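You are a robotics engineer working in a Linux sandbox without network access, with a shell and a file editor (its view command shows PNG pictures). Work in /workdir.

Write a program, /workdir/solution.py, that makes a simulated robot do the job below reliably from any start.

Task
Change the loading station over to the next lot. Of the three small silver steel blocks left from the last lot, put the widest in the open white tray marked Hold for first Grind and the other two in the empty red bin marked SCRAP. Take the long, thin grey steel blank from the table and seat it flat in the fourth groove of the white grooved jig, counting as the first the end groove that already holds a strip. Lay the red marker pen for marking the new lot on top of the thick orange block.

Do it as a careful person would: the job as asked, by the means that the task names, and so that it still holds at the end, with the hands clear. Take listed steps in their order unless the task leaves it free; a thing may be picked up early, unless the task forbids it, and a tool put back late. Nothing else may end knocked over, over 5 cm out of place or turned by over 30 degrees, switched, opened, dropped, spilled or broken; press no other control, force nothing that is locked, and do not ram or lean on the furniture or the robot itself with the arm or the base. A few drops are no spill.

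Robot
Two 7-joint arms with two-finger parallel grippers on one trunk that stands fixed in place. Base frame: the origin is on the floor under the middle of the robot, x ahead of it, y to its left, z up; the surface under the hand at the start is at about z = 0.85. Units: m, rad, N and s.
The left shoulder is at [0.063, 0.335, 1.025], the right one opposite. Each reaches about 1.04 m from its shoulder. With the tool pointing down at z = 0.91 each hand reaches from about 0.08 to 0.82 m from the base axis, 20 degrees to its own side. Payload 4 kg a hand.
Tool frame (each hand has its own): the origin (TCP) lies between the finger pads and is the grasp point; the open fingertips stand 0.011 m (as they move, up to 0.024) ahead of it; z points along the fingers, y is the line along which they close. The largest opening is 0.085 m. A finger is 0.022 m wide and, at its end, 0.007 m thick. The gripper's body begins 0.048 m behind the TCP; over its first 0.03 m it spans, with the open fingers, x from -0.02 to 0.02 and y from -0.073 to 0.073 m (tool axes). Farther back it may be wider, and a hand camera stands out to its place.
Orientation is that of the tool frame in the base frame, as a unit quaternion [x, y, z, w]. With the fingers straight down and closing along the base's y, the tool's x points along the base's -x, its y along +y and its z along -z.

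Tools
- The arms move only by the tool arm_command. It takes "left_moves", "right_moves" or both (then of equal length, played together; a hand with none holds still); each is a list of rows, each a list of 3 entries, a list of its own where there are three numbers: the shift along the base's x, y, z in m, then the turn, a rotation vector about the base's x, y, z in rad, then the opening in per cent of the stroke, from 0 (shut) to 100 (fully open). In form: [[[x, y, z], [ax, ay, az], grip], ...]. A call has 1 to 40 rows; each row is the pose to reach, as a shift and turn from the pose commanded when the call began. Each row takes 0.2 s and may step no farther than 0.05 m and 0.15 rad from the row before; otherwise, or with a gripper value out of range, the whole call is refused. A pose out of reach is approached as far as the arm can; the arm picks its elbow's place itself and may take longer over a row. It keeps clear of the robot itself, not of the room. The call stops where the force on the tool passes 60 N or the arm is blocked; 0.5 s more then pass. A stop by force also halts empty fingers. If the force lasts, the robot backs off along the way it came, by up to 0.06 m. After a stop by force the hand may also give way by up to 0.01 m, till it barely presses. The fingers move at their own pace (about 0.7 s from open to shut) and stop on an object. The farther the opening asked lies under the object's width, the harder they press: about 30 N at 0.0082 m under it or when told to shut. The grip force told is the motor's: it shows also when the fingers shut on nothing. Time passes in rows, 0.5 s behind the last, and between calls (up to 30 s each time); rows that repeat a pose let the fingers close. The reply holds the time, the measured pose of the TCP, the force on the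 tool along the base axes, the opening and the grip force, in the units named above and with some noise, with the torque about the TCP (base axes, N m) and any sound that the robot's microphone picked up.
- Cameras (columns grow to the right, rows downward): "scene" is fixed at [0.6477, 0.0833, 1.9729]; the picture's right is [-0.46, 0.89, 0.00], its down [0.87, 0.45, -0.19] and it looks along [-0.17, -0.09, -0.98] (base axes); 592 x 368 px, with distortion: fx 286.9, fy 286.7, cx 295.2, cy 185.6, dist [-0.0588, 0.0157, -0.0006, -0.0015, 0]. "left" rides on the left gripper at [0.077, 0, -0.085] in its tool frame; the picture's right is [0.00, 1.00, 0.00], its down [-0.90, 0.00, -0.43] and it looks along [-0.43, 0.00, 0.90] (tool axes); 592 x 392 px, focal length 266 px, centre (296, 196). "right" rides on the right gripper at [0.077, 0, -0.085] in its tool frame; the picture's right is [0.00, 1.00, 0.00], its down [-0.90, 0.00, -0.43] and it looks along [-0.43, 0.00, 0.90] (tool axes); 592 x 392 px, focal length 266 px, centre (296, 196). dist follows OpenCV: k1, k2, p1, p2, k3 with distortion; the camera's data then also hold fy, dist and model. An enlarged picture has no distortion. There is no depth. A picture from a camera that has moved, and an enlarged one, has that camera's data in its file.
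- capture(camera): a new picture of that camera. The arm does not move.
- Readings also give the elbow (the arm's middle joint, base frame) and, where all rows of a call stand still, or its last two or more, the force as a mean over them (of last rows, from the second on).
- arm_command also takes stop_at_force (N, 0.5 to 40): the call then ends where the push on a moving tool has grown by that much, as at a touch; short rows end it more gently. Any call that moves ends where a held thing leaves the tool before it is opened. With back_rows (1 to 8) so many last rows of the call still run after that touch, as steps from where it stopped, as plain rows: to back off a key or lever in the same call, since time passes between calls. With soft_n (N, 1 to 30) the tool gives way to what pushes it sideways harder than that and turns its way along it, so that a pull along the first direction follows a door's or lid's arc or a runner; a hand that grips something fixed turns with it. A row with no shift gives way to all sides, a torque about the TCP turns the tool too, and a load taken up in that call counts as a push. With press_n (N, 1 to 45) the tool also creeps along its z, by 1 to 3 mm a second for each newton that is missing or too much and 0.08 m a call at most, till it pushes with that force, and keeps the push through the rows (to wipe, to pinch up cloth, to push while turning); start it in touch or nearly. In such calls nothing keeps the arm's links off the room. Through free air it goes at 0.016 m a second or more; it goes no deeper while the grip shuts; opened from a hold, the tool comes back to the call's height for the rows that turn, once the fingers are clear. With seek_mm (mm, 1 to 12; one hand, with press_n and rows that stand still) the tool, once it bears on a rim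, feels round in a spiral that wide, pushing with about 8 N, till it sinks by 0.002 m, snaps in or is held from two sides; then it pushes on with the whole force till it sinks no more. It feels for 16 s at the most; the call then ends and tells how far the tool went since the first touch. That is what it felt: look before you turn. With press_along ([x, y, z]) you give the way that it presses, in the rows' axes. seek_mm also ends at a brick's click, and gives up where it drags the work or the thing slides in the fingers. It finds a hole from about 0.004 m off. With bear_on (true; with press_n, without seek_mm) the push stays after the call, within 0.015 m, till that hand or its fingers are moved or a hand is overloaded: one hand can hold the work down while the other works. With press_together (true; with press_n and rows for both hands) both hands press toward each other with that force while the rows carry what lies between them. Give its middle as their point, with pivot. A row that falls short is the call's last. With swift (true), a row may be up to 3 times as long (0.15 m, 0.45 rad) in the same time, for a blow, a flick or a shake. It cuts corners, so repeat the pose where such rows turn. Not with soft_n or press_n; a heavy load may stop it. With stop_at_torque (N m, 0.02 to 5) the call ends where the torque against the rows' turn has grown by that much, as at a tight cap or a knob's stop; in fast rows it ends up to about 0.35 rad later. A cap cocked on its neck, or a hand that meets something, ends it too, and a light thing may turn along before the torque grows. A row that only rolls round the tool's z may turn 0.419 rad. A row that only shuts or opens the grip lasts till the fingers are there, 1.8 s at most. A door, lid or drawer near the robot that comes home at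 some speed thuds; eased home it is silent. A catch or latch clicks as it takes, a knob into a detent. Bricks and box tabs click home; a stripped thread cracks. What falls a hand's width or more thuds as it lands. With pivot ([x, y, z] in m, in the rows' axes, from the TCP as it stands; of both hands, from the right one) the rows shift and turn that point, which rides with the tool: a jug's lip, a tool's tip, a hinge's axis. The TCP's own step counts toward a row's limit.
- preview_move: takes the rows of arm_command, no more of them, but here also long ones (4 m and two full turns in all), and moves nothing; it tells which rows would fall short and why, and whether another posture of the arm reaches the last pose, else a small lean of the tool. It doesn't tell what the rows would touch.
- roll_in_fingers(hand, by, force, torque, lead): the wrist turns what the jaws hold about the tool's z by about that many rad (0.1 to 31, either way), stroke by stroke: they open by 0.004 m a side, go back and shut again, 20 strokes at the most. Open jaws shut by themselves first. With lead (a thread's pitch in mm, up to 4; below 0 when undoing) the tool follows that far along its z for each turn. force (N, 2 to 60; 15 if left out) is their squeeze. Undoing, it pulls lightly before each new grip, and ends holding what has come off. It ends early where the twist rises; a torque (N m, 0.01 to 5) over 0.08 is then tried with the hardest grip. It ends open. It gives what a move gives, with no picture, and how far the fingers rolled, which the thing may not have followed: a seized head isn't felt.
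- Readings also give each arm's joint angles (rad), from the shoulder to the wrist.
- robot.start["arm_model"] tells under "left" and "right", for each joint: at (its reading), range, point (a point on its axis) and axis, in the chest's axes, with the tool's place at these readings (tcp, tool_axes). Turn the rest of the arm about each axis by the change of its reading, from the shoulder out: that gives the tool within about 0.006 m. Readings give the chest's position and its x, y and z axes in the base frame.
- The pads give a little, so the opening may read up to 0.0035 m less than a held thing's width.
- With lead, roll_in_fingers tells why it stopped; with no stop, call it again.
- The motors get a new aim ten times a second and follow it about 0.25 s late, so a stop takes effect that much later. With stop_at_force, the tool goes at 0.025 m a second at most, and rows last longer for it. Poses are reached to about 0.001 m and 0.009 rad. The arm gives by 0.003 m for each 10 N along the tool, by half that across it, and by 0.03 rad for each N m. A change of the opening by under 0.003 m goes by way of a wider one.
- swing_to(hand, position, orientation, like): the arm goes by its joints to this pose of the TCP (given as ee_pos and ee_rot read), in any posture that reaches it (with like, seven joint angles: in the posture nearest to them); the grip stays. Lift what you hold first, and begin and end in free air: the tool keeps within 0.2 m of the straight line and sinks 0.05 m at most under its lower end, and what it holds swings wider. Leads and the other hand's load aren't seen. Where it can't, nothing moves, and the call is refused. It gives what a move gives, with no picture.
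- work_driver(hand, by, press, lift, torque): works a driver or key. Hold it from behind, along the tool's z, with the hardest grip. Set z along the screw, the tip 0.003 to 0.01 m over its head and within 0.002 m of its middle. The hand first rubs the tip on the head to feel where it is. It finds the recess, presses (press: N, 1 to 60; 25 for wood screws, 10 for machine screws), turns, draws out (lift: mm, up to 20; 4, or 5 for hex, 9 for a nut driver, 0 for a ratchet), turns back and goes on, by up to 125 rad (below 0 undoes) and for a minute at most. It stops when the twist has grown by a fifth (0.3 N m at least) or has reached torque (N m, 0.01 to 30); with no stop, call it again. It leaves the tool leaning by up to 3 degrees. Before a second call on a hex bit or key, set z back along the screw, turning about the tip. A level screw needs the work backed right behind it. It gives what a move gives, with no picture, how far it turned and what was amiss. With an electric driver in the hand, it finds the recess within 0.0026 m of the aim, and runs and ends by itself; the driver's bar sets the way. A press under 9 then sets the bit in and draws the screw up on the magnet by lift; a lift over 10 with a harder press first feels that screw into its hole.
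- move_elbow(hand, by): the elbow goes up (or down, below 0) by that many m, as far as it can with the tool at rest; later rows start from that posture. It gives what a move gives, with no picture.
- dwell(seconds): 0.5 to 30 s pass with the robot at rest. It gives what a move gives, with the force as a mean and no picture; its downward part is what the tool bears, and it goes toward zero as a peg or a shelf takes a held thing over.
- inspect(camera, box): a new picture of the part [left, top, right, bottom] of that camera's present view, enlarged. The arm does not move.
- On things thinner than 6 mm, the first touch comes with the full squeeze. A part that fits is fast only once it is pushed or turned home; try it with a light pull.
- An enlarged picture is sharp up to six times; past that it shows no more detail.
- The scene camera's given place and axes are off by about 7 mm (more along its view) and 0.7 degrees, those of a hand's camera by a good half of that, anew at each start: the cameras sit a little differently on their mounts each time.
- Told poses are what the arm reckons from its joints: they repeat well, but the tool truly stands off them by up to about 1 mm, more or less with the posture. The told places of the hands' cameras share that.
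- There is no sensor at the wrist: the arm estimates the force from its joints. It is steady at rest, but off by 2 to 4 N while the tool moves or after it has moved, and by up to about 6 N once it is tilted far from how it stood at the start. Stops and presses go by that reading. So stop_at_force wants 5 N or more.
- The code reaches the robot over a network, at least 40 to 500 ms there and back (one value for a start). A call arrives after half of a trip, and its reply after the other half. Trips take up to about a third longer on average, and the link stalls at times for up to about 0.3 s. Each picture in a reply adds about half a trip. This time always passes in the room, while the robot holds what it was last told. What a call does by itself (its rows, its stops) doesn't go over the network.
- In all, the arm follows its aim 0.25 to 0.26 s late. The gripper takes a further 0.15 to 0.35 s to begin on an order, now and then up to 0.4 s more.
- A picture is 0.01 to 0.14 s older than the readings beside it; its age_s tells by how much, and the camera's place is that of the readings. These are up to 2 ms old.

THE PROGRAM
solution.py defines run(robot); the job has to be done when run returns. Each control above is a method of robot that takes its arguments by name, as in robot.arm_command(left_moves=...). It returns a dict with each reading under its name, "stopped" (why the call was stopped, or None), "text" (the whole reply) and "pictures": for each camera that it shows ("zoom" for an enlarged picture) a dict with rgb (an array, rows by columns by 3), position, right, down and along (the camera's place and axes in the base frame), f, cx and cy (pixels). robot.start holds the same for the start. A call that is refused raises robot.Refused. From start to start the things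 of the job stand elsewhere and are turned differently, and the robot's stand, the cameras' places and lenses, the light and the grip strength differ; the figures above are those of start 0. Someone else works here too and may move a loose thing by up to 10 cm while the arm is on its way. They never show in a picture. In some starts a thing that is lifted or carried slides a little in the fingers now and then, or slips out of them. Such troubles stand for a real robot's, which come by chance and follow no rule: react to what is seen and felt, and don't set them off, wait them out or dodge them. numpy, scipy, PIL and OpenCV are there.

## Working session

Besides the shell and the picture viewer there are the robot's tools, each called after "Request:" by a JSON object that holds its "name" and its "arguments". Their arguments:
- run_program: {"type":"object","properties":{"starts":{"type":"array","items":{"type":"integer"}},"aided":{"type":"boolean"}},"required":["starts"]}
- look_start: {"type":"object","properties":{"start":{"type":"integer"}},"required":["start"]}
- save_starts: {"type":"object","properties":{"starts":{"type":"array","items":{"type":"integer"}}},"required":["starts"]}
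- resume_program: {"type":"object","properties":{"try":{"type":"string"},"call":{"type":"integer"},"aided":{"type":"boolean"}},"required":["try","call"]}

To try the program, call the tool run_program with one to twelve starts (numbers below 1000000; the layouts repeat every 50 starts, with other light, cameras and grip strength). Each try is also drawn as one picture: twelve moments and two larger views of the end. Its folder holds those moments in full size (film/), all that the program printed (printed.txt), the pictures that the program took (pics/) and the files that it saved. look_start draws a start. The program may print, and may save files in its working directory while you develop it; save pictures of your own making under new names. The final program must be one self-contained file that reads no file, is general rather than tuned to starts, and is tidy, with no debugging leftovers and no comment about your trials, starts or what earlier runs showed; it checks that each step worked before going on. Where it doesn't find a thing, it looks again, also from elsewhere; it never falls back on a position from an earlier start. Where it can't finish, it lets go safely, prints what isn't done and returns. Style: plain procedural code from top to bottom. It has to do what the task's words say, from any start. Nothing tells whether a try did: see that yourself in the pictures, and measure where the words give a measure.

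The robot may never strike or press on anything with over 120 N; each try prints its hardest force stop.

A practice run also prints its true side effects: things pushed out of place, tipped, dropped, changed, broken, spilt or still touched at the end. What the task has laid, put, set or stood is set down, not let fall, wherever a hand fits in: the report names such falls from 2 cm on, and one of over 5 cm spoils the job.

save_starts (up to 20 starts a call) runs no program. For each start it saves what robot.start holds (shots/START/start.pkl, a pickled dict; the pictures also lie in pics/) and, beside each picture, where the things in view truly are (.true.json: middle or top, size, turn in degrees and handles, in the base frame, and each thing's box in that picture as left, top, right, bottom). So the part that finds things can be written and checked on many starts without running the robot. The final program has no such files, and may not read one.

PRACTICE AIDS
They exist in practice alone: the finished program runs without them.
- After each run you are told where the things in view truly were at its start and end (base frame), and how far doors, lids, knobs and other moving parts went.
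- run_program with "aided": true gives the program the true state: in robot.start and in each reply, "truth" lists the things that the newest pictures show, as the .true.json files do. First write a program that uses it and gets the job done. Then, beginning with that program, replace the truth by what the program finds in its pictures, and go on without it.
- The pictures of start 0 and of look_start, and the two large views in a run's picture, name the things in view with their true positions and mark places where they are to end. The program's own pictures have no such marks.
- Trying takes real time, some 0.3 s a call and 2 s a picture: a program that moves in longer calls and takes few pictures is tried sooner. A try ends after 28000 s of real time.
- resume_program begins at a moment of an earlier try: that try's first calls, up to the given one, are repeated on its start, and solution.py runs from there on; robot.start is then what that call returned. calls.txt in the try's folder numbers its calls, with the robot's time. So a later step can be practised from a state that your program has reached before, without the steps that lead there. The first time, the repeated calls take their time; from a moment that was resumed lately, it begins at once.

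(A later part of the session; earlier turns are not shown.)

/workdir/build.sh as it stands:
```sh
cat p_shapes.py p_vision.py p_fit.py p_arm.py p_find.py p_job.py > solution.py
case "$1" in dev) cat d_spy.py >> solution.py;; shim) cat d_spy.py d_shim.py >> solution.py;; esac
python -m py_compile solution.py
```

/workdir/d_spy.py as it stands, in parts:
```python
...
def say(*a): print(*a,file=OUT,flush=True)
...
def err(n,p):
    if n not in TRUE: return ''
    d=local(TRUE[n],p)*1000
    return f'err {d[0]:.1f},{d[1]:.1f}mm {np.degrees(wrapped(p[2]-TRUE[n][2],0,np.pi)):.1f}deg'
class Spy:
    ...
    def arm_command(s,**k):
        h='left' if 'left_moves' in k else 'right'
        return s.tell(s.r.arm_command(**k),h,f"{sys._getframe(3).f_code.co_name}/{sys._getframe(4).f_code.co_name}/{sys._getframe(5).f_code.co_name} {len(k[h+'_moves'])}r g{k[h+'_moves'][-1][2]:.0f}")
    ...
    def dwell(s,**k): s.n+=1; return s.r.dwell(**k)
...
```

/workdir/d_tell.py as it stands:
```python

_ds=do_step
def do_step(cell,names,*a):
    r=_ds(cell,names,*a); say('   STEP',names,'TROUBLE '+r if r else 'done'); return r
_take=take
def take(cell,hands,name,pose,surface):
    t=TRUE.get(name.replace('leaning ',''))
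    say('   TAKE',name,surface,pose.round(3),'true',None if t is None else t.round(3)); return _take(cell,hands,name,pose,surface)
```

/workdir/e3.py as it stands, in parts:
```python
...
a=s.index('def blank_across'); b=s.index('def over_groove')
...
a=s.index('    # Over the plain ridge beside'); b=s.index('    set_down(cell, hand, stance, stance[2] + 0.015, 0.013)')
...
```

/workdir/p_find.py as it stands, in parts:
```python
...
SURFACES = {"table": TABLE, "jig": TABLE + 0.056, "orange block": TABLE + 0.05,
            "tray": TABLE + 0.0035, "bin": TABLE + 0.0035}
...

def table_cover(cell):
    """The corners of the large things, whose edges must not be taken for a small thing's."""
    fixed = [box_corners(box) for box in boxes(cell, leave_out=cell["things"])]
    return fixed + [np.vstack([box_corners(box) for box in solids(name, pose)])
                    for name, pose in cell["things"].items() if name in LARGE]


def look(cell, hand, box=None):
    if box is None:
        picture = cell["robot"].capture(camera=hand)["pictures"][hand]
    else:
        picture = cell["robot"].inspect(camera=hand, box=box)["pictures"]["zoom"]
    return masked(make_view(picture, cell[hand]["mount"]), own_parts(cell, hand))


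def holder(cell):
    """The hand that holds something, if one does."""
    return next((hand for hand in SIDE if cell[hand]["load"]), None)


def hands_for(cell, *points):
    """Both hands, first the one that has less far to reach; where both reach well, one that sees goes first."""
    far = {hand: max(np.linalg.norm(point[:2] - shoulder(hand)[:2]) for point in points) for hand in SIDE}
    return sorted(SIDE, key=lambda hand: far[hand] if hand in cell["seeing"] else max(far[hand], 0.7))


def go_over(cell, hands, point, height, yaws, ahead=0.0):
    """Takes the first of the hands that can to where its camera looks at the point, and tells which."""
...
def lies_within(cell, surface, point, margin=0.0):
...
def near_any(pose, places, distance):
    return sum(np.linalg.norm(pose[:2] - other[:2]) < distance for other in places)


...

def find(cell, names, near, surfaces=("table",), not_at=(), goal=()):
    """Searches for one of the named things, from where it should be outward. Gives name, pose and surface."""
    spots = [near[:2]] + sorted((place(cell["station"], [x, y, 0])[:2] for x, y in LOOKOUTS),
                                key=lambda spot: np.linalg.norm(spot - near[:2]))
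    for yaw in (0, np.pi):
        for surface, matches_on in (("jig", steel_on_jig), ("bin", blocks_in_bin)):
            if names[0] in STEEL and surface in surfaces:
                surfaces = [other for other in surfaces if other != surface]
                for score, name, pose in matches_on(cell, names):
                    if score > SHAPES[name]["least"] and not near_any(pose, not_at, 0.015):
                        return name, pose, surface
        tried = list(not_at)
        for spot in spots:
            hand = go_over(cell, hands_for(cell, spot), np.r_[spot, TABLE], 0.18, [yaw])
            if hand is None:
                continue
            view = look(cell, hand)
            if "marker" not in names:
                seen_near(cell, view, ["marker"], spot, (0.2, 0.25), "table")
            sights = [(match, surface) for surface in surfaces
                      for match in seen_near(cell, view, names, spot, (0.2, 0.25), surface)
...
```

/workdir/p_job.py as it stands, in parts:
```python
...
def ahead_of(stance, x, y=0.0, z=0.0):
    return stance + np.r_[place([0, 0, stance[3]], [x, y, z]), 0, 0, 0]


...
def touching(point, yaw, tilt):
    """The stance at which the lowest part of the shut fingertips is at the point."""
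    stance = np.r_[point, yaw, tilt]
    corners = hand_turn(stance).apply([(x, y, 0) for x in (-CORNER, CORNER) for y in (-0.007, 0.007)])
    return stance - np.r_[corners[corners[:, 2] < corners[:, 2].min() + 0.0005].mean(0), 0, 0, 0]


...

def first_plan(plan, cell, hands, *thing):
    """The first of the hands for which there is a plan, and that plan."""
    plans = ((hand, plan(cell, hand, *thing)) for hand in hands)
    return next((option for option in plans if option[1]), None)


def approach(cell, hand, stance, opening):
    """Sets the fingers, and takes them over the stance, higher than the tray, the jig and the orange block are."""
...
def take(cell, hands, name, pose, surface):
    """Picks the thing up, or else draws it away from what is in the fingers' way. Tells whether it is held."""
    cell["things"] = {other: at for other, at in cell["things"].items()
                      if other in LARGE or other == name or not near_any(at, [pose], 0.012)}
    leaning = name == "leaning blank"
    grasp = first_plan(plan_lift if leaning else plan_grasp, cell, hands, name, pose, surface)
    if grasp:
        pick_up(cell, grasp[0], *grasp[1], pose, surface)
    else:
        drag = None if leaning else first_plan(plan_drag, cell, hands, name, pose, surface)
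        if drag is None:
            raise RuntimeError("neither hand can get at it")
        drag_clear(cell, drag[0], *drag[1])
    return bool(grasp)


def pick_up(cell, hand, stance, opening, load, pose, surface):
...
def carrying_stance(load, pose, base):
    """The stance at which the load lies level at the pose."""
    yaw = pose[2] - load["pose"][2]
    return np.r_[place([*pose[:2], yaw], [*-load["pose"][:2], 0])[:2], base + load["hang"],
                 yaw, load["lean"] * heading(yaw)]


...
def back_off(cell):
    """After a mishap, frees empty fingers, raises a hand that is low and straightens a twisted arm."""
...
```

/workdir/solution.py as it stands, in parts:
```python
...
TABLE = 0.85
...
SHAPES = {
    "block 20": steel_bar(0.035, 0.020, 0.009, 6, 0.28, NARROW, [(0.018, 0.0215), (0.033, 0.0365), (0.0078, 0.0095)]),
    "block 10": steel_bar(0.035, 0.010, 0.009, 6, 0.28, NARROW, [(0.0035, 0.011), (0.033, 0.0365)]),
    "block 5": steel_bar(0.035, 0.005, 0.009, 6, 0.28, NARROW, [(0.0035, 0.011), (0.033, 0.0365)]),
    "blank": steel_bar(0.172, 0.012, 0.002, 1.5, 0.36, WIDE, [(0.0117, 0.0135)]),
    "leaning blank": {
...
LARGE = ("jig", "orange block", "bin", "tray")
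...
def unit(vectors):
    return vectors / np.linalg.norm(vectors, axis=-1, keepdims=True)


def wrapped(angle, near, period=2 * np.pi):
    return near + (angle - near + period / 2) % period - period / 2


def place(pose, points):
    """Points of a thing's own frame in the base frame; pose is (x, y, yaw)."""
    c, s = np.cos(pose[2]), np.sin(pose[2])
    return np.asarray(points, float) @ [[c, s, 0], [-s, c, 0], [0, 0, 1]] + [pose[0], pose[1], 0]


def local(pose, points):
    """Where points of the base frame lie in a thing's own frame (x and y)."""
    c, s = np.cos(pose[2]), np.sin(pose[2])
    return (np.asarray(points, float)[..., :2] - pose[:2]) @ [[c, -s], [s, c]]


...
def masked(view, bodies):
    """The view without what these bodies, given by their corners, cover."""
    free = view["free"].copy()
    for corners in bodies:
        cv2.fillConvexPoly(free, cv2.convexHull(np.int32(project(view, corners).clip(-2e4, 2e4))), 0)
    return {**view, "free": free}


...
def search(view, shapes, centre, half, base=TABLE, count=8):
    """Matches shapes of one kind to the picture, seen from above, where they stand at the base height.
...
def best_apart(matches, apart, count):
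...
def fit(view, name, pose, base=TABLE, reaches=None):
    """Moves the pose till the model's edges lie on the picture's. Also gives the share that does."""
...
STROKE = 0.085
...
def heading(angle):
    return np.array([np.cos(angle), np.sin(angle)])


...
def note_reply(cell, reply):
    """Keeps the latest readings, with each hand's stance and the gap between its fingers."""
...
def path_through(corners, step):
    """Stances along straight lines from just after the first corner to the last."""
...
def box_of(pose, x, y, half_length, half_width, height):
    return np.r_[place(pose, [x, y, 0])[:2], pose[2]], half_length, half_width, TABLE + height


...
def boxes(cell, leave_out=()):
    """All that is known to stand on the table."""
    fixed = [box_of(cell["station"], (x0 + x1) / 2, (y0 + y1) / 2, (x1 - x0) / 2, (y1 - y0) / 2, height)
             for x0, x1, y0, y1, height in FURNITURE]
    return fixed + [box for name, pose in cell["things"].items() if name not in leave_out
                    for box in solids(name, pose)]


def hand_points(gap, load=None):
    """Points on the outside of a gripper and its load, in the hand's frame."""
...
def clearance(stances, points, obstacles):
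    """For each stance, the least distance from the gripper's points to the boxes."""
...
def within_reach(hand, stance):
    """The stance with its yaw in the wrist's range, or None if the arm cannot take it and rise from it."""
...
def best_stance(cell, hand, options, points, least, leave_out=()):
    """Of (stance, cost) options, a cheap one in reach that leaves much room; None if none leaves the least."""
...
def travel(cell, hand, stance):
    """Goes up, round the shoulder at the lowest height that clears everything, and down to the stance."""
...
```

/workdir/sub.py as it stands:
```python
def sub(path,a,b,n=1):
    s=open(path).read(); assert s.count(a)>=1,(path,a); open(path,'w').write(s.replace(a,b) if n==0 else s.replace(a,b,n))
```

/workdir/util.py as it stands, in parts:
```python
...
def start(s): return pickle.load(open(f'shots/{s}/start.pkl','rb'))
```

View /workdir/pics/a.png

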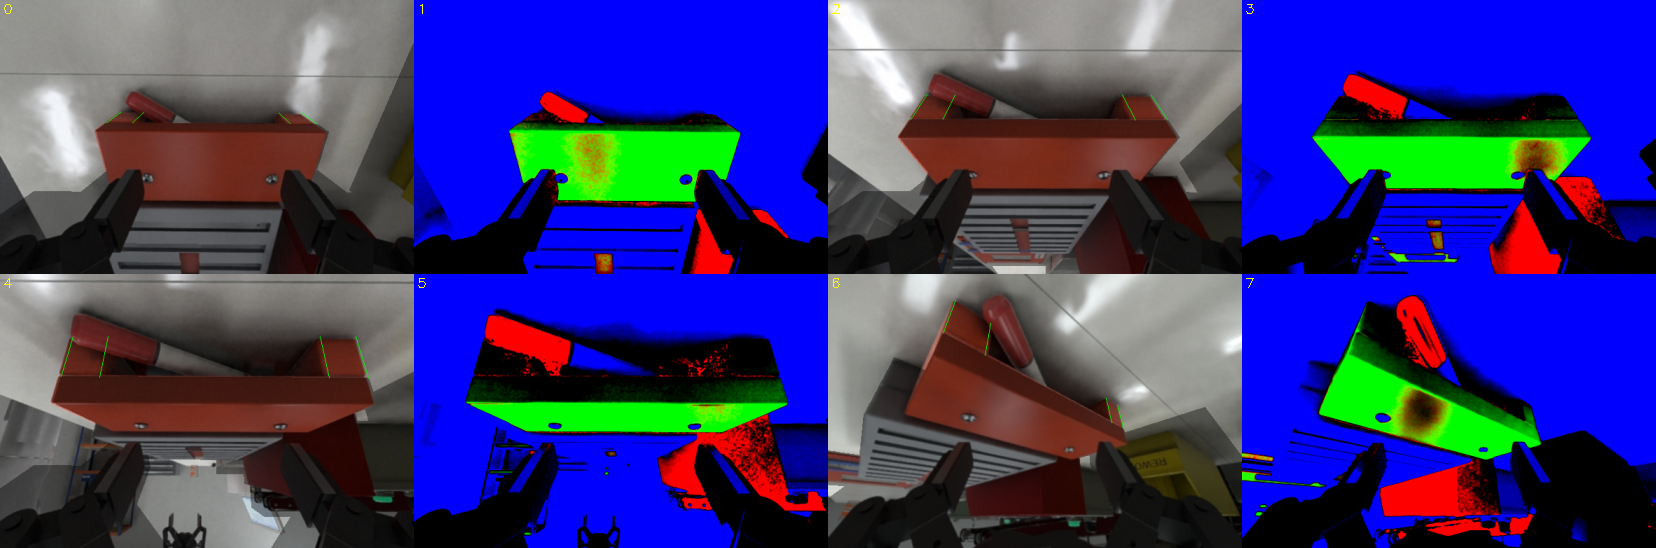

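```bash
cd /workdir && python - <<'EOF'
from sub import sub
sub('p_find.py','''def find(cell, names, near,''','''def under_block(cell, pose, run=(-0.067, 0.067)):
    """Whether some of this run along the marker's axis is under the orange block."""
    return any(lies_within(cell, "orange block", place(pose, [x, 0, 0])) for x in np.linspace(*run, 7))


def marker_ends(cell, view):
    """Matches for a marker that sticks out from under the orange block."""
    block, matches = cell["things"]["orange block"], []
    slab = place(block, [(x, y, TABLE + z) for x in (-0.099, 0.099) for y in (-0.04, 0.04) for z in (0.031, 0.05)])
    view = masked(view, [slab] + table_cover(cell, "orange block"))
    for end, hidden in (("marker cap", (-0.067, 0)), ("marker tail", (0, 0.067))):
        for score, _, pose in search(view, [end], block, (0.14, 0.14)):
            if score > 0.75 and under_block(cell, pose, hidden):
                matches.append((score, "marker", fit(view, "marker", pose)[0]))
    return matches


def marker_under_block(cell):
    """Looks for the marker at both open sides of the orange block. Gives its pose, or None."""
    block, matches = cell["things"]["orange block"], []
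    for side in (1, -1):
        point = place(block, [0, side * 0.04, SURFACES["orange block"]])
        hand = go_over(cell, hands_for(cell, point), point, 0.04, [block[2] - side * np.pi / 2], -0.01)
        if hand:
            matches += marker_ends(cell, look(cell, hand))
    return best_apart(matches, 0, 1)[0][2] if matches else None


def find(cell, names, near,''')
sub('p_find.py','''        tried = list(not_at)
''','''        pose = marker_under_block(cell) if "marker" in names and "orange block" in surfaces else None
        if pose is not None and not near_any(pose, not_at, 0.015):
            return "marker", pose, "table"
        tried = list(not_at)
''')
sub('p_find.py','def table_cover(cell):','def table_cover(cell, but=None):')
sub('p_find.py','''for name, pose in cell["things"].items() if name in LARGE]''','''for name, pose in cell["things"].items() if name in LARGE and name != but]''')
sub('p_job.py','''def first_plan(plan,''','''def plan_pull(cell, hand, name, pose, surface):
    """The same for a marker under the orange block: it is drawn lengthwise by its free end, past the block's feet."""
    block, points, stances = cell["things"]["orange block"], hand_points(0), []
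    axis = np.linspace([-0.067, 0, 0], [0.067, 0, 0], 15)
    feet = [box_of(block, x, 0, 0.015, 0.0395, 0.05) for x in (-0.084, 0.084)]
    lying = np.r_[pose[:2], TABLE + SHAPES[name]["size"][2], pose[2], 0, 0]
    for distance, end in product((0.11, 0.09, 0.07), (1, -1)):
        shift = np.r_[end * distance * heading(pose[2]), 0, 0, 0, 0]
        room = clearance(path_through([lying, lying + shift], 0.01), axis, feet + boxes(cell, [name, "orange block"]))
        if room.min() > 0.002 and all(lies_within(cell, surface, point) for point in place(pose + shift[:3], axis)):
            stances = [touching(ahead_of(lying, end * along)[:3], block[2] + turn, -tilt * unit(shift[:2]))
                       for along, turn, tilt in product((0.025, 0.04, 0.05, 0.058), np.arange(8) * np.pi / 4,
                                                        (0, 0.15, -0.15, 0.3))]
            options = [(stance, 0.05 * np.linalg.norm(stance[4:]) + 0.3 * np.linalg.norm(stance[:2] - pose[:2]))
                       for stance in stances if within_reach(hand, stance + shift) is not None
                       and clearance(path_through([stance, stance + shift], 0.02), points,
                                     boxes(cell, [name])).min() > 0.002]
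            stance = best_stance(cell, hand, options, points, 0.002, [name])
            if stance is not None:
                return stance, stance + shift
    return None


def first_plan(plan,''')
sub('p_job.py','''    leaning = name == "leaning blank"
    grasp = first_plan(plan_lift if leaning else plan_grasp, cell, hands, name, pose, surface)
    if grasp:
        pick_up(cell, grasp[0], *grasp[1], pose, surface)
    else:
        drag = None if leaning else first_plan(plan_drag, cell, hands, name, pose, surface)
        if drag is None:
            raise RuntimeError("neither hand can get at it")
        drag_clear(cell, drag[0], *drag[1])
    return bool(grasp)
''','''    plans = [plan_lift] if name == "leaning blank" else [plan_grasp, plan_drag]
    if name == "marker" and surface == "table" and under_block(cell, pose):
        plans.insert(0, plan_pull)
    for plan, hand in product(plans, hands):
        way = plan(cell, hand, name, pose, surface)
        if way and plan in (plan_grasp, plan_lift):
            pick_up(cell, hand, *way, pose, surface)
            return True
        if way:
            drag_clear(cell, hand, *way)
            return False
    raise RuntimeError("neither hand can get at it")
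''')
sub('p_job.py','''def first_plan(plan, cell, hands, *thing):
    """The first of the hands for which there is a plan, and that plan."""
    plans = ((hand, plan(cell, hand, *thing)) for hand in hands)
    return next((option for option in plans if option[1]), None)


''','')
sub('p_job.py','block, points, stances = cell["things"]["orange block"], hand_points(0), []','block, points = cell["things"]["orange block"], hand_points(0)')
EOF
cat > d_under.py <<'EOF'

# practice only: lets the marker roll under the orange block first
_me=marker_ends
def marker_ends(cell,view):
    m=_me(cell,view); say('   ENDS',' | '.join(f'{s:.2f} {p.round(3).tolist()} {err(n,p)}' for s,n,p in m)); return m
_dc=drag_clear
def drag_clear(cell,hand,a,b):
    say('   DRAG',hand,a.round(3),b.round(3)); _dc(cell,hand,a,b)
STEPS=STEPS[4:]
_ds2=do_step
def do_step(cell,names,start,target,put):
    rng=np.random.default_rng(int(cell['robot'].start['pictures']['left']['rgb'].sum()))
    block=cell['things']['orange block']; b=np.r_[block[:2],wrapped(block[2],0,np.pi)]
    for k in range(4):
        t=TRUE['marker'][:3].copy()
        if TRUE['marker'][3]<0.86 and under_block(cell,t): break
        surf='table' if TRUE['marker'][3]<0.86 else 'orange block' if lies_within(cell,'orange block',t) else 'jig'
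        try:
            if not _take(cell,hands_for(cell,t,block),'marker',t,surf): look(cell,'left'); continue
            h=holder(cell); load=cell[h]['load']
            for _ in range(20):
                yaw=b[2]+rng.uniform(-0.6,0.6)+np.pi*rng.integers(2); x=rng.uniform(-0.04,0.04); y=rng.uniform(0.10,0.135)
                s0=within_reach(h,carrying_stance(load,np.r_[place(b,[x-0.03,y+0.12,0])[:2],yaw],TABLE+0.072))
                if s0 is not None: break
            travel(cell,h,s0)
            d=np.r_[place([0,0,b[2]],[0.01,-0.04,0])]
            g=100*(cell[h]['gap']+0.012)/STROKE
            rows=[[(d*(i+1)).tolist(),[0,0,0],0 if i<1 else g] for i in range(6)]
            note_reply(cell,cell['robot'].arm_command(**{h+'_moves':rows}))
            cell[h]['load']=None; cell[h]['opening']=STROKE; cell['last seen']=cell[h]['stance'][:2]
            cell['robot'].dwell(seconds=3)
            go_over(cell,[h],place(b,[0,0.08,TABLE]),0.15,[b[2]-np.pi/2]); look(cell,h)
        except RuntimeError as e:
            say('   HARNESS',e); back_off(cell); look(cell,'left')
        say('   LAUNCH',k,np.r_[local(b,TRUE['marker']),np.degrees(wrapped(TRUE['marker'][2]-b[2],0)),TRUE['marker'][3]].round(3))
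    cell['things'].pop('marker',None)
    _f=globals()['find']; first=[True]
    def find(cell,names,near,surfaces=("table",),*a):
        return _f(cell,names,place(b,[0,0.06,0]) if first and first.pop() else near,SURFACES if names==['marker'] else surfaces,*a)
    globals()['find']=find
    return _ds2(cell,names,start,target,put)
EOF
./build.sh dev && cat d_tell.py d_under.py >> solution.py && python -m py_compile solution.py
```

```text
(no output)
```

Request:
{"name": "run_program", "arguments": {"starts": [8048,8001,8006,8012,8023,8039], "aided": true}}

```text
start 8048: the program ran to its end; ended at 81 s after 29 calls; force stops 0; side effects: none; picture: runs/071_start8048/film.png
truly, at the start (base frame, m): gauge block middle [0.244, -0.194, 0.854], turned 1.0 degrees; scrap bin middle [0.61, -0.311, 0.907], turned 0.0 degrees; gauge block middle [0.251, -0.362, 0.854], turned -121.0 degrees; gauge block middle [0.486, 0.129, 0.854], turned -11.0 degrees; parts tray middle [0.734, 0.21, 0.876], turned 84.0 degrees; steel blank middle [0.218, -0.078, 0.851], turned 97.0 degrees; fourth jig groove top [0.436, -0.236, 0.9], turned -90.0 degrees; marker pen middle [0.305, 0.089, 0.859], turned -172.0 degrees; stop block middle [0.459, -0.059, 0.875], turned -90.0 degrees; loading jig middle [0.436, -0.256, 0.878], turned -90.0 degrees; ground strip middle [0.436, -0.13, 0.902], turned 0.0 degrees; plastic guide middle [0.37, -0.543, 0.86], turned -91.0 degrees; plastic spacer middle [0.357, -0.561, 0.86], turned -91.0 degrees; plastic spacer middle [0.368, -0.569, 0.862], turned -95.0 degrees; plastic spacer middle [0.36, -0.569, 0.86], turned -91.0 degrees; line two start button middle [0.773, -0.282, 0.982], slid to -0.0 (shut 0.0, open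 0.004)
truly, at the end (base frame, m): scrap bin middle [0.61, -0.311, 0.907], turned 0.0 degrees; gauge block middle [0.251, -0.362, 0.854], turned -121.0 degrees; gauge block middle [0.486, 0.129, 0.854], turned -11.0 degrees; parts tray middle [0.734, 0.21, 0.876], turned 84.0 degrees; steel blank middle [0.218, -0.078, 0.851], turned 97.0 degrees; fourth jig groove top [0.436, -0.236, 0.9], turned -90.0 degrees; marker pen middle [0.305, 0.089, 0.859], turned -172.0 degrees; stop block middle [0.459, -0.059, 0.875], turned -90.0 degrees; plastic guide middle [0.37, -0.645, 0.86], turned -92.0 degrees; plastic spacer middle [0.366, -0.592, 0.86], turned -91.0 degrees; plastic spacer middle [0.356, -0.584, 0.862], turned -95.0 degrees; plastic spacer middle [0.357, -0.584, 0.86], turned -91.0 degrees; plastic spacer middle [0.365, -0.577, 0.86], turned -91.0 degrees; plastic spacer middle [0.368, -0.569, 0.862], turned -95.0 degrees; acrylic frame middle [0.368, -0.712, 0.854], turned -92.0 degrees; plastic spacer middle [0.36, -0.569, 0.86], turned -91.0 degrees
truly, parts that move: line two start button slides from 0 (shut) to 4 (open) mm: -0 at the start, -0 to -0 on the way, -0 at the end; line one start button slides from 0 (shut) to 4 (open) mm: -0 at the start, -0 to -0 on the way, -0 at the end; line two direction switch turns from -45 (shut) to 45 (open) degrees: 0 at the start, 0 to 0 on the way, 0 at the end
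Not done: lay the marker on the orange block ('caution').

start 8001: the program ran to its end; ended at 80 s after 27 calls; force stops 0; side effects: none; picture: runs/071_start8001/film.png
truly, at the start (base frame, m): gauge block middle [0.36, -0.125, 0.854], turned 114.0 degrees; scrap bin middle [0.71, -0.261, 0.907], turned 0.0 degrees; gauge block middle [0.358, -0.223, 0.854], turned 162.0 degrees; gauge block middle [0.631, 0.137, 0.854], turned -138.0 degrees; parts tray middle [0.824, 0.232, 0.876], turned -90.0 degrees; steel blank middle [0.316, -0.072, 0.851], turned -91.0 degrees; fourth jig groove top [0.536, -0.186, 0.9], turned -90.0 degrees; marker pen middle [0.536, 0.163, 0.859], turned -32.0 degrees; stop block middle [0.559, -0.009, 0.875], turned -90.0 degrees; loading jig middle [0.536, -0.205, 0.878], turned -90.0 degrees; ground strip middle [0.536, -0.079, 0.902], turned 0.0 degrees; plastic guide middle [0.47, -0.493, 0.86], turned -91.0 degrees; plastic spacer middle [0.458, -0.511, 0.86], turned -91.0 degrees; plastic spacer middle [0.468, -0.519, 0.862], turned -94.0 degrees; plastic spacer middle [0.46, -0.519, 0.86], turned -91.0 degrees; plastic spacer middle [0.465, -0.527, 0.86], turned -91.0 degrees
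truly, at the end (base frame, m): gauge block middle [0.36, -0.125, 0.854], turned 114.0 degrees; scrap bin middle [0.71, -0.261, 0.907], turned 0.0 degrees; gauge block middle [0.358, -0.223, 0.854], turned 162.0 degrees; gauge block middle [0.631, 0.137, 0.854], turned -138.0 degrees; parts tray middle [0.824, 0.232, 0.876], turned -90.0 degrees; steel blank middle [0.316, -0.072, 0.851], turned -91.0 degrees; fourth jig groove top [0.536, -0.186, 0.9], turned -90.0 degrees; marker pen middle [0.536, 0.163, 0.859], turned -32.0 degrees; stop block middle [0.559, -0.009, 0.875], turned -90.0 degrees; acrylic frame middle [0.468, -0.662, 0.854], turned -92.0 degrees; plastic guide middle [0.47, -0.595, 0.86], turned -92.0 degrees; plastic spacer middle [0.456, -0.534, 0.862], turned -94.0 degrees; plastic spacer middle [0.466, -0.542, 0.86], turned -91.0 degrees; plastic spacer middle [0.457, -0.534, 0.86], turned -91.0 degrees; plastic spacer middle [0.465, -0.527, 0.86], turned -91.0 degrees; plastic spacer middle [0.46, -0.519, 0.86], turned -91.0 degrees
truly, parts that move: line two start button slides from 0 (shut) to 4 (open) mm: -0 at the start, -0 to -0 on the way, -0 at the end; line two direction switch turns from -45 (shut) to 45 (open) degrees: 0 at the start, 0 to 0 on the way, 0 at the end
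Not done: lay the marker on the orange block ('caution').

start 8006: the program ran to its end; ended at 78 s after 27 calls; force stops 0; side effects: none; picture: runs/071_start8006/film.png
truly, at the start (base frame, m): gauge block middle [0.33, -0.212, 0.854], turned 65.0 degrees; scrap bin middle [0.66, -0.261, 0.907], turned 0.0 degrees; gauge block middle [0.331, -0.285, 0.854], turned 23.0 degrees; gauge block middle [0.58, 0.137, 0.854], turned -150.0 degrees; parts tray middle [0.77, 0.249, 0.876], turned 103.0 degrees; steel blank middle [0.263, 0.001, 0.851], turned -83.0 degrees; fourth jig groove top [0.486, -0.186, 0.9], turned -90.0 degrees; marker pen middle [0.438, 0.163, 0.859], turned -153.0 degrees; stop block middle [0.531, 0.062, 0.875], turned -92.0 degrees; ground strip middle [0.486, -0.08, 0.902], turned 0.0 degrees; loading jig middle [0.486, -0.206, 0.878], turned -90.0 degrees
truly, at the end (base frame, m): gauge block middle [0.33, -0.212, 0.854], turned 65.0 degrees; scrap bin middle [0.66, -0.261, 0.907], turned 0.0 degrees; gauge block middle [0.331, -0.285, 0.854], turned 23.0 degrees; gauge block middle [0.58, 0.137, 0.854], turned -150.0 degrees; parts tray middle [0.77, 0.249, 0.876], turned 103.0 degrees; steel blank middle [0.263, 0.001, 0.851], turned -83.0 degrees; fourth jig groove top [0.486, -0.186, 0.9], turned -90.0 degrees; marker pen middle [0.438, 0.163, 0.859], turned -153.0 degrees; stop block middle [0.531, 0.062, 0.875], turned -92.0 degrees; acrylic frame middle [0.418, -0.662, 0.854], turned -92.0 degrees; plastic guide middle [0.42, -0.595, 0.86], turned -92.0 degrees; plastic spacer middle [0.416, -0.542, 0.86], turned -91.0 degrees; plastic spacer middle [0.406, -0.534, 0.862], turned -95.0 degrees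; plastic spacer middle [0.407, -0.534, 0.86], turned -91.0 degrees; plastic spacer middle [0.415, -0.527, 0.86], turned -91.0 degrees; plastic spacer middle [0.418, -0.519, 0.862], turned -95.0 degrees
truly, parts that move: line two start button slides from 0 (shut) to 4 (open) mm: -0 at the start, -0 to -0 on the way, -0 at the end; line two direction switch turns from -45 (shut) to 45 (open) degrees: 0 at the start, 0 to 0 on the way, 0 at the end; line one start button slides from 0 (shut) to 4 (open) mm: -0 at the start, -0 to -0 on the way, -0 at the end
Not done: lay the marker on the orange block ('caution').

start 8012: the program ran to its end; ended at 67 s after 25 calls; force stops 0; side effects: none; picture: runs/071_start8012/film.png
truly, at the start (base frame, m): gauge block middle [0.307, -0.009, 0.854], turned -4.0 degrees; scrap bin middle [0.61, -0.211, 0.907], turned 0.0 degrees; gauge block middle [0.278, -0.217, 0.854], turned -24.0 degrees; gauge block middle [0.518, 0.162, 0.854], turned -77.0 degrees; parts tray middle [0.724, 0.282, 0.876], turned -90.0 degrees; steel blank middle [0.228, 0.116, 0.851], turned 93.0 degrees; fourth jig groove top [0.436, -0.136, 0.9], turned -90.0 degrees; marker pen middle [0.319, 0.21, 0.859], turned 12.0 degrees; stop block middle [0.459, 0.041, 0.875], turned -90.0 degrees; loading jig middle [0.436, -0.156, 0.878], turned -90.0 degrees; ground strip middle [0.436, -0.03, 0.902], turned 0.0 degrees; line two start button middle [0.773, -0.182, 0.982], slid to -0.0 (shut 0.0, open 0.004); plastic guide middle [0.37, -0.443, 0.86], turned -91.0 degrees; plastic spacer middle [0.357, -0.461, 0.86], turned -91.0 degrees; plastic spacer middle [0.368, -0.469, 0.862], turned -95.0 degrees; plastic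 spacer middle [0.36, -0.469, 0.86], turned -91.0 degrees
truly, at the end (base frame, m): scrap bin middle [0.61, -0.211, 0.907], turned 0.0 degrees; gauge block middle [0.278, -0.217, 0.854], turned -24.0 degrees; gauge block middle [0.518, 0.162, 0.854], turned -77.0 degrees; parts tray middle [0.724, 0.282, 0.876], turned -90.0 degrees; steel blank middle [0.228, 0.116, 0.851], turned 93.0 degrees; fourth jig groove top [0.436, -0.136, 0.9], turned -90.0 degrees; marker pen middle [0.319, 0.21, 0.859], turned 12.0 degrees; stop block middle [0.459, 0.041, 0.875], turned -90.0 degrees; acrylic frame middle [0.368, -0.612, 0.854], turned -92.0 degrees; plastic guide middle [0.37, -0.545, 0.86], turned -92.0 degrees; parts tray middle [0.935, 0.334, 0.928], turned -90.0 degrees; plastic spacer middle [0.366, -0.492, 0.86], turned -91.0 degrees; plastic spacer middle [0.356, -0.484, 0.862], turned -95.0 degrees; plastic spacer middle [0.357, -0.484, 0.86], turned -91.0 degrees; plastic spacer middle [0.365, -0.477, 0.86], turned -91.0 degrees; plastic spacer middle [0.368, -0.469, 0.862], turned -95.0 degrees
truly, parts that move: line two start button slides from 0 (shut) to 4 (open) mm: -0 at the start, -0 to -0 on the way, -0 at the end; line two direction switch turns from -45 (shut) to 45 (open) degrees: 0 at the start, 0 to 0 on the way, 0 at the end
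Not done: lay the marker on the orange block ('caution').

start 8023: the program ran to its end; ended at 86 s after 27 calls; force stops 0; side effects: none; picture: runs/071_start8023/film.png
truly, at the start (base frame, m): gauge block middle [0.287, -0.204, 0.854], turned -30.0 degrees; scrap bin middle [0.66, -0.311, 0.907], turned 0.0 degrees; gauge block middle [0.317, -0.364, 0.854], turned 128.0 degrees; gauge block middle [0.596, 0.108, 0.854], turned -42.0 degrees; parts tray middle [0.74, 0.183, 0.876], turned -96.0 degrees; steel blank middle [0.431, 0.025, 0.851], turned 179.0 degrees; fourth jig groove top [0.486, -0.236, 0.9], turned -90.0 degrees; marker pen middle [0.333, 0.099, 0.859], turned -179.0 degrees; stop block middle [0.509, -0.059, 0.875], turned -90.0 degrees; ground strip middle [0.486, -0.13, 0.902], turned 0.0 degrees; loading jig middle [0.486, -0.256, 0.878], turned -90.0 degrees
truly, at the end (base frame, m): scrap bin middle [0.66, -0.311, 0.907], turned 0.0 degrees; gauge block middle [0.317, -0.364, 0.854], turned 128.0 degrees; gauge block middle [0.596, 0.108, 0.854], turned -42.0 degrees; parts tray middle [0.74, 0.183, 0.876], turned -96.0 degrees; steel blank middle [0.431, 0.025, 0.851], turned 179.0 degrees; fourth jig groove top [0.486, -0.236, 0.9], turned -90.0 degrees; marker pen middle [0.333, 0.099, 0.859], turned -179.0 degrees; stop block middle [0.509, -0.059, 0.875], turned -90.0 degrees; plastic spacer middle [0.406, -0.584, 0.862], turned -95.0 degrees; plastic spacer middle [0.407, -0.584, 0.86], turned -91.0 degrees; plastic spacer middle [0.416, -0.592, 0.86], turned -91.0 degrees; plastic spacer middle [0.41, -0.569, 0.86], turned -91.0 degrees; plastic spacer middle [0.418, -0.569, 0.862], turned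 -95.0 degrees; plastic spacer middle [0.407, -0.561, 0.86], turned -91.0 degrees; plastic spacer middle [0.415, -0.577, 0.86], turned -91.0 degrees; plastic guide middle [0.42, -0.645, 0.86], turned -92.0 degrees
truly, parts that move: line two start button slides from 0 (shut) to 4 (open) mm: -0 at the start, -0 to -0 on the way, -0 at the end; line two direction switch turns from -45 (shut) to 45 (open) degrees: 0 at the start, 0 to 0 on the way, 0 at the end; line one start button slides from 0 (shut) to 4 (open) mm: -0 at the start, -0 to -0 on the way, -0 at the end
Not done: lay the marker on the orange block ('caution').

start 8039: the program ran to its end; ended at 68 s after 27 calls; force stops 0; side effects: none; picture: runs/071_start8039/film.png
truly, at the start (base frame, m): gauge block middle [0.35, -0.159, 0.854], turned 3.0 degrees; scrap bin middle [0.66, -0.211, 0.907], turned 0.0 degrees; gauge block middle [0.295, -0.202, 0.854], turned 143.0 degrees; gauge block middle [0.561, 0.172, 0.854], turned 18.0 degrees; parts tray middle [0.724, 0.277, 0.876], turned 100.0 degrees; steel blank middle [0.324, 0.015, 0.851], turned 77.0 degrees; fourth jig groove top [0.486, -0.136, 0.9], turned -90.0 degrees; marker pen middle [0.297, 0.176, 0.859], turned -155.0 degrees; stop block middle [0.509, 0.041, 0.875], turned -90.0 degrees; loading jig middle [0.486, -0.156, 0.878], turned -90.0 degrees; ground strip middle [0.486, -0.03, 0.902], turned 0.0 degrees
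truly, at the end (base frame, m): gauge block middle [0.35, -0.159, 0.854], turned 3.0 degrees; scrap bin middle [0.66, -0.211, 0.907], turned 0.0 degrees; gauge block middle [0.295, -0.202, 0.854], turned 143.0 degrees; gauge block middle [0.561, 0.172, 0.854], turned 18.0 degrees; parts tray middle [0.724, 0.277, 0.876], turned 100.0 degrees; steel blank middle [0.324, 0.015, 0.851], turned 77.0 degrees; fourth jig groove top [0.486, -0.136, 0.9], turned -90.0 degrees; marker pen middle [0.297, 0.176, 0.859], turned -155.0 degrees; stop block middle [0.509, 0.041, 0.875], turned -90.0 degrees; acrylic frame middle [0.418, -0.612, 0.854], turned -92.0 degrees; plastic guide middle [0.42, -0.545, 0.86], turned -92.0 degrees; plastic spacer middle [0.416, -0.492, 0.86], turned -91.0 degrees; plastic spacer middle [0.406, -0.484, 0.862], turned -95.0 degrees; plastic spacer middle [0.407, -0.484, 0.86], turned -91.0 degrees; plastic spacer middle [0.415, -0.477, 0.86], turned -91.0 degrees; plastic spacer middle [0.418, -0.469, 0.862], turned -95.0 degrees
truly, parts that move: line two start button slides from 0 (shut) to 4 (open) mm: -0 at the start, -0 to -0 on the way, -0 at the end
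Not done: lay the marker on the orange block ('caution').
```

```bash
cd /workdir && sed -i "s/^    block=cell\['things'\]\['orange block'\]; b=/    cell['caution']=0; block=cell['things']['orange block']; b=/" d_under.py && ./build.sh dev && cat d_tell.py d_under.py >> solution.py && python -m py_compile solution.py
```

```text
(no output)
```

Request:
{"name": "run_program", "arguments": {"starts": [8048,8001,8006,8012,8023], "aided": true}}

```text
start 8048: the program ran to its end; ended at 364 s after 133 calls; force stops 0; side effects: none; picture: runs/072_start8048/film.png
truly, at the start (base frame, m): gauge block middle [0.244, -0.194, 0.854], turned 1.0 degrees; scrap bin middle [0.61, -0.311, 0.907], turned 0.0 degrees; gauge block middle [0.251, -0.362, 0.854], turned -121.0 degrees; gauge block middle [0.486, 0.129, 0.854], turned -11.0 degrees; parts tray middle [0.734, 0.21, 0.876], turned 84.0 degrees; steel blank middle [0.218, -0.078, 0.851], turned 97.0 degrees; fourth jig groove top [0.436, -0.236, 0.9], turned -90.0 degrees; marker pen middle [0.305, 0.089, 0.859], turned -172.0 degrees; stop block middle [0.459, -0.059, 0.875], turned -90.0 degrees; loading jig middle [0.436, -0.256, 0.878], turned -90.0 degrees; ground strip middle [0.436, -0.13, 0.902], turned 0.0 degrees; plastic guide middle [0.37, -0.543, 0.86], turned -91.0 degrees; plastic spacer middle [0.357, -0.561, 0.86], turned -91.0 degrees; plastic spacer middle [0.368, -0.569, 0.862], turned -95.0 degrees; plastic spacer middle [0.36, -0.569, 0.86], turned -91.0 degrees; line two start button middle [0.773, -0.282, 0.982], slid to -0.0 (shut 0.0, open 0.004)
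truly, at the end (base frame, m): gauge block middle [0.244, -0.194, 0.854], turned 1.0 degrees; scrap bin middle [0.61, -0.311, 0.907], turned 0.0 degrees; gauge block middle [0.251, -0.362, 0.854], turned -121.0 degrees; gauge block middle [0.486, 0.129, 0.854], turned -10.0 degrees; parts tray middle [0.734, 0.21, 0.876], turned 84.0 degrees; steel blank middle [0.218, -0.078, 0.851], turned 97.0 degrees; fourth jig groove top [0.436, -0.236, 0.9], turned -90.0 degrees; marker pen middle [0.46, -0.053, 0.909], turned 180.0 degrees; stop block middle [0.459, -0.059, 0.875], turned -90.0 degrees; plastic guide middle [0.37, -0.645, 0.86], turned -92.0 degrees; plastic spacer middle [0.366, -0.592, 0.86], turned -91.0 degrees; plastic spacer middle [0.356, -0.584, 0.862], turned -95.0 degrees; plastic spacer middle [0.357, -0.584, 0.86], turned -91.0 degrees; plastic spacer middle [0.365, -0.577, 0.86], turned -91.0 degrees; plastic spacer middle [0.368, -0.569, 0.862], turned -95.0 degrees; acrylic frame middle [0.368, -0.712, 0.854], turned -92.0 degrees
truly, parts that move: line two start button slides from 0 (shut) to 4 (open) mm: -0 at the start, -0 to -0 on the way, -0 at the end; line one start button slides from 0 (shut) to 4 (open) mm: -0 at the start, -0 to -0 on the way, -0 at the end; line two direction switch turns from -45 (shut) to 45 (open) degrees: 0 at the start, 0 to 0 on the way, 0 at the end

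start 8001: the program ran to its end; ended at 297 s after 104 calls; force stops 0; side effects: none; picture: runs/072_start8001/film.png
truly, at the start (base frame, m): gauge block middle [0.36, -0.125, 0.854], turned 114.0 degrees; scrap bin middle [0.71, -0.261, 0.907], turned 0.0 degrees; gauge block middle [0.358, -0.223, 0.854], turned 162.0 degrees; gauge block middle [0.631, 0.137, 0.854], turned -138.0 degrees; parts tray middle [0.824, 0.232, 0.876], turned -90.0 degrees; steel blank middle [0.316, -0.072, 0.851], turned -91.0 degrees; fourth jig groove top [0.536, -0.186, 0.9], turned -90.0 degrees; marker pen middle [0.536, 0.163, 0.859], turned -32.0 degrees; stop block middle [0.559, -0.009, 0.875], turned -90.0 degrees; loading jig middle [0.536, -0.205, 0.878], turned -90.0 degrees; ground strip middle [0.536, -0.079, 0.902], turned 0.0 degrees; plastic guide middle [0.47, -0.493, 0.86], turned -91.0 degrees; plastic spacer middle [0.458, -0.511, 0.86], turned -91.0 degrees; plastic spacer middle [0.468, -0.519, 0.862], turned -94.0 degrees; plastic spacer middle [0.46, -0.519, 0.86], turned -91.0 degrees; plastic spacer middle [0.465, -0.527, 0.86], turned -91.0 degrees
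truly, at the end (base frame, m): gauge block middle [0.36, -0.125, 0.854], turned 114.0 degrees; scrap bin middle [0.71, -0.261, 0.907], turned 0.0 degrees; gauge block middle [0.358, -0.223, 0.854], turned 162.0 degrees; gauge block middle [0.631, 0.137, 0.854], turned -138.0 degrees; parts tray middle [0.824, 0.232, 0.876], turned -90.0 degrees; steel blank middle [0.316, -0.072, 0.851], turned -91.0 degrees; fourth jig groove top [0.536, -0.186, 0.9], turned -90.0 degrees; marker pen middle [0.56, -0.003, 0.908], turned 1.0 degrees; stop block middle [0.559, -0.009, 0.875], turned -90.0 degrees; acrylic frame middle [0.468, -0.662, 0.854], turned -92.0 degrees; plastic guide middle [0.47, -0.595, 0.86], turned -92.0 degrees; plastic spacer middle [0.456, -0.534, 0.862], turned -94.0 degrees; plastic spacer middle [0.466, -0.542, 0.86], turned -91.0 degrees; plastic spacer middle [0.457, -0.534, 0.86], turned -91.0 degrees; microfibre cloth middle [0.491, 0.569, 0.853], its own corners [[0.317, 0.73, 0.853], [0.332, 0.406, 0.854], [0.655, 0.415, 0.853], [0.64, 0.738, 0.855]], 100% lying open; plastic spacer middle [0.465, -0.527, 0.86], turned -91.0 degrees
truly, parts that move: line two start button slides from 0 (shut) to 4 (open) mm: -0 at the start, -0 to -0 on the way, -0 at the end; line two direction switch turns from -45 (shut) to 45 (open) degrees: 0 at the start, 0 to 0 on the way, 0 at the end

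start 8006: the program ran to its end; ended at 290 s after 102 calls; force stops 0; side effects: none; picture: runs/072_start8006/film.png
truly, at the start (base frame, m): gauge block middle [0.33, -0.212, 0.854], turned 65.0 degrees; scrap bin middle [0.66, -0.261, 0.907], turned 0.0 degrees; gauge block middle [0.331, -0.285, 0.854], turned 23.0 degrees; gauge block middle [0.58, 0.137, 0.854], turned -150.0 degrees; parts tray middle [0.77, 0.249, 0.876], turned 103.0 degrees; steel blank middle [0.263, 0.001, 0.851], turned -83.0 degrees; fourth jig groove top [0.486, -0.186, 0.9], turned -90.0 degrees; marker pen middle [0.438, 0.163, 0.859], turned -153.0 degrees; stop block middle [0.531, 0.062, 0.875], turned -92.0 degrees; ground strip middle [0.486, -0.08, 0.902], turned 0.0 degrees; loading jig middle [0.486, -0.206, 0.878], turned -90.0 degrees
truly, at the end (base frame, m): gauge block middle [0.33, -0.212, 0.854], turned 65.0 degrees; scrap bin middle [0.66, -0.261, 0.907], turned 0.0 degrees; gauge block middle [0.331, -0.285, 0.854], turned 23.0 degrees; gauge block middle [0.58, 0.137, 0.854], turned -150.0 degrees; parts tray middle [0.77, 0.249, 0.876], turned 103.0 degrees; steel blank middle [0.263, 0.001, 0.851], turned -83.0 degrees; fourth jig groove top [0.486, -0.186, 0.9], turned -90.0 degrees; marker pen middle [0.531, 0.072, 0.908], turned -2.0 degrees; stop block middle [0.531, 0.062, 0.875], turned -92.0 degrees; acrylic frame middle [0.418, -0.662, 0.854], turned -92.0 degrees; plastic guide middle [0.42, -0.595, 0.86], turned -92.0 degrees; plastic spacer middle [0.416, -0.542, 0.86], turned -91.0 degrees; plastic spacer middle [0.406, -0.534, 0.862], turned -95.0 degrees; microfibre cloth middle [0.441, 0.569, 0.853], its own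 corners [[0.267, 0.73, 0.853], [0.282, 0.406, 0.854], [0.605, 0.415, 0.853], [0.59, 0.738, 0.855]], 100% lying open; plastic spacer middle [0.407, -0.534, 0.86], turned -91.0 degrees; plastic spacer middle [0.415, -0.527, 0.86], turned -91.0 degrees
truly, parts that move: line two start button slides from 0 (shut) to 4 (open) mm: -0 at the start, -0 to -0 on the way, -0 at the end; line two direction switch turns from -45 (shut) to 45 (open) degrees: 0 at the start, 0 to 0 on the way, 0 at the end; line one start button slides from 0 (shut) to 4 (open) mm: -0 at the start, -0 to -0 on the way, -0 at the end

start 8012: the program ran to its end; ended at 469 s after 174 calls; force stops 0; side effects: none; picture: runs/072_start8012/film.png
truly, at the start (base frame, m): gauge block middle [0.307, -0.009, 0.854], turned -4.0 degrees; scrap bin middle [0.61, -0.211, 0.907], turned 0.0 degrees; gauge block middle [0.278, -0.217, 0.854], turned -24.0 degrees; gauge block middle [0.518, 0.162, 0.854], turned -77.0 degrees; parts tray middle [0.724, 0.282, 0.876], turned -90.0 degrees; steel blank middle [0.228, 0.116, 0.851], turned 93.0 degrees; fourth jig groove top [0.436, -0.136, 0.9], turned -90.0 degrees; marker pen middle [0.319, 0.21, 0.859], turned 12.0 degrees; stop block middle [0.459, 0.041, 0.875], turned -90.0 degrees; loading jig middle [0.436, -0.156, 0.878], turned -90.0 degrees; ground strip middle [0.436, -0.03, 0.902], turned 0.0 degrees; line two start button middle [0.773, -0.182, 0.982], slid to -0.0 (shut 0.0, open 0.004); plastic guide middle [0.37, -0.443, 0.86], turned -91.0 degrees; plastic spacer middle [0.357, -0.461, 0.86], turned -91.0 degrees; plastic spacer middle [0.368, -0.469, 0.862], turned -95.0 degrees; plastic spacer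 middle [0.36, -0.469, 0.86], turned -91.0 degrees
truly, at the end (base frame, m): gauge block middle [0.307, -0.009, 0.854], turned -4.0 degrees; scrap bin middle [0.61, -0.211, 0.907], turned 0.0 degrees; gauge block middle [0.278, -0.217, 0.854], turned -24.0 degrees; gauge block middle [0.518, 0.162, 0.854], turned -76.0 degrees; parts tray middle [0.724, 0.282, 0.876], turned -90.0 degrees; steel blank middle [0.228, 0.116, 0.851], turned 93.0 degrees; fourth jig groove top [0.436, -0.136, 0.9], turned -90.0 degrees; marker pen middle [0.459, 0.049, 0.91], turned -180.0 degrees; stop block middle [0.459, 0.041, 0.875], turned -90.0 degrees; microfibre cloth middle [0.391, 0.619, 0.853], its own corners [[0.217, 0.78, 0.853], [0.232, 0.456, 0.854], [0.555, 0.465, 0.853], [0.54, 0.788, 0.855]], 100% lying open; acrylic frame middle [0.368, -0.612, 0.854], turned -92.0 degrees; plastic guide middle [0.37, -0.545, 0.86], turned -92.0 degrees; plastic spacer middle [0.366, -0.492, 0.86], turned -91.0 degrees; plastic spacer middle [0.356, -0.484, 0.862], turned -95.0 degrees; plastic spacer middle [0.357, -0.484, 0.86], turned -91.0 degrees; plastic spacer middle [0.365, -0.477, 0.86], turned -91.0 degrees
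truly, parts that move: line two start button slides from 0 (shut) to 4 (open) mm: -0 at the start, -0 to -0 on the way, -0 at the end; line two direction switch turns from -45 (shut) to 45 (open) degrees: 0 at the start, 0 to 0 on the way, 0 at the end

start 8023: the program ran to its end; ended at 332 s after 104 calls; force stops 0; side effects: none; picture: runs/072_start8023/film.png
truly, at the start (base frame, m): gauge block middle [0.287, -0.204, 0.854], turned -30.0 degrees; scrap bin middle [0.66, -0.311, 0.907], turned 0.0 degrees; gauge block middle [0.317, -0.364, 0.854], turned 128.0 degrees; gauge block middle [0.596, 0.108, 0.854], turned -42.0 degrees; parts tray middle [0.74, 0.183, 0.876], turned -96.0 degrees; steel blank middle [0.431, 0.025, 0.851], turned 179.0 degrees; fourth jig groove top [0.486, -0.236, 0.9], turned -90.0 degrees; marker pen middle [0.333, 0.099, 0.859], turned -179.0 degrees; stop block middle [0.509, -0.059, 0.875], turned -90.0 degrees; ground strip middle [0.486, -0.13, 0.902], turned 0.0 degrees; loading jig middle [0.486, -0.256, 0.878], turned -90.0 degrees
truly, at the end (base frame, m): scrap bin middle [0.66, -0.311, 0.907], turned 0.0 degrees; gauge block middle [0.317, -0.364, 0.854], turned 128.0 degrees; gauge block middle [0.596, 0.108, 0.854], turned -42.0 degrees; parts tray middle [0.74, 0.183, 0.876], turned -96.0 degrees; steel blank middle [0.431, 0.025, 0.851], turned 179.0 degrees; fourth jig groove top [0.486, -0.236, 0.9], turned -90.0 degrees; marker pen middle [0.505, -0.053, 0.91], turned -180.0 degrees; stop block middle [0.509, -0.059, 0.875], turned -90.0 degrees; plastic guide middle [0.42, -0.645, 0.86], turned -92.0 degrees; plastic spacer middle [0.406, -0.584, 0.862], turned -95.0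 degrees; plastic spacer middle [0.416, -0.592, 0.86], turned -91.0 degrees; plastic spacer middle [0.407, -0.584, 0.86], turned -91.0 degrees; plastic spacer middle [0.415, -0.577, 0.86], turned -91.0 degrees; acrylic frame middle [0.418, -0.712, 0.854], turned -92.0 degrees; plastic spacer middle [0.418, -0.569, 0.862], turned -95.0 degrees; plastic spacer middle [0.41, -0.569, 0.86], turned -91.0 degrees
truly, parts that move: line two start button slides from 0 (shut) to 4 (open) mm: -0 at the start, -0 to -0 on the way, -0 at the end; line two direction switch turns from -45 (shut) to 45 (open) degrees: 0 at the start, 0 to 0 on the way, 0 at the end; line one start button slides from 0 (shut) to 4 (open) mm: -0 at the start, -0 to -0 on the way, -0 at the end
```

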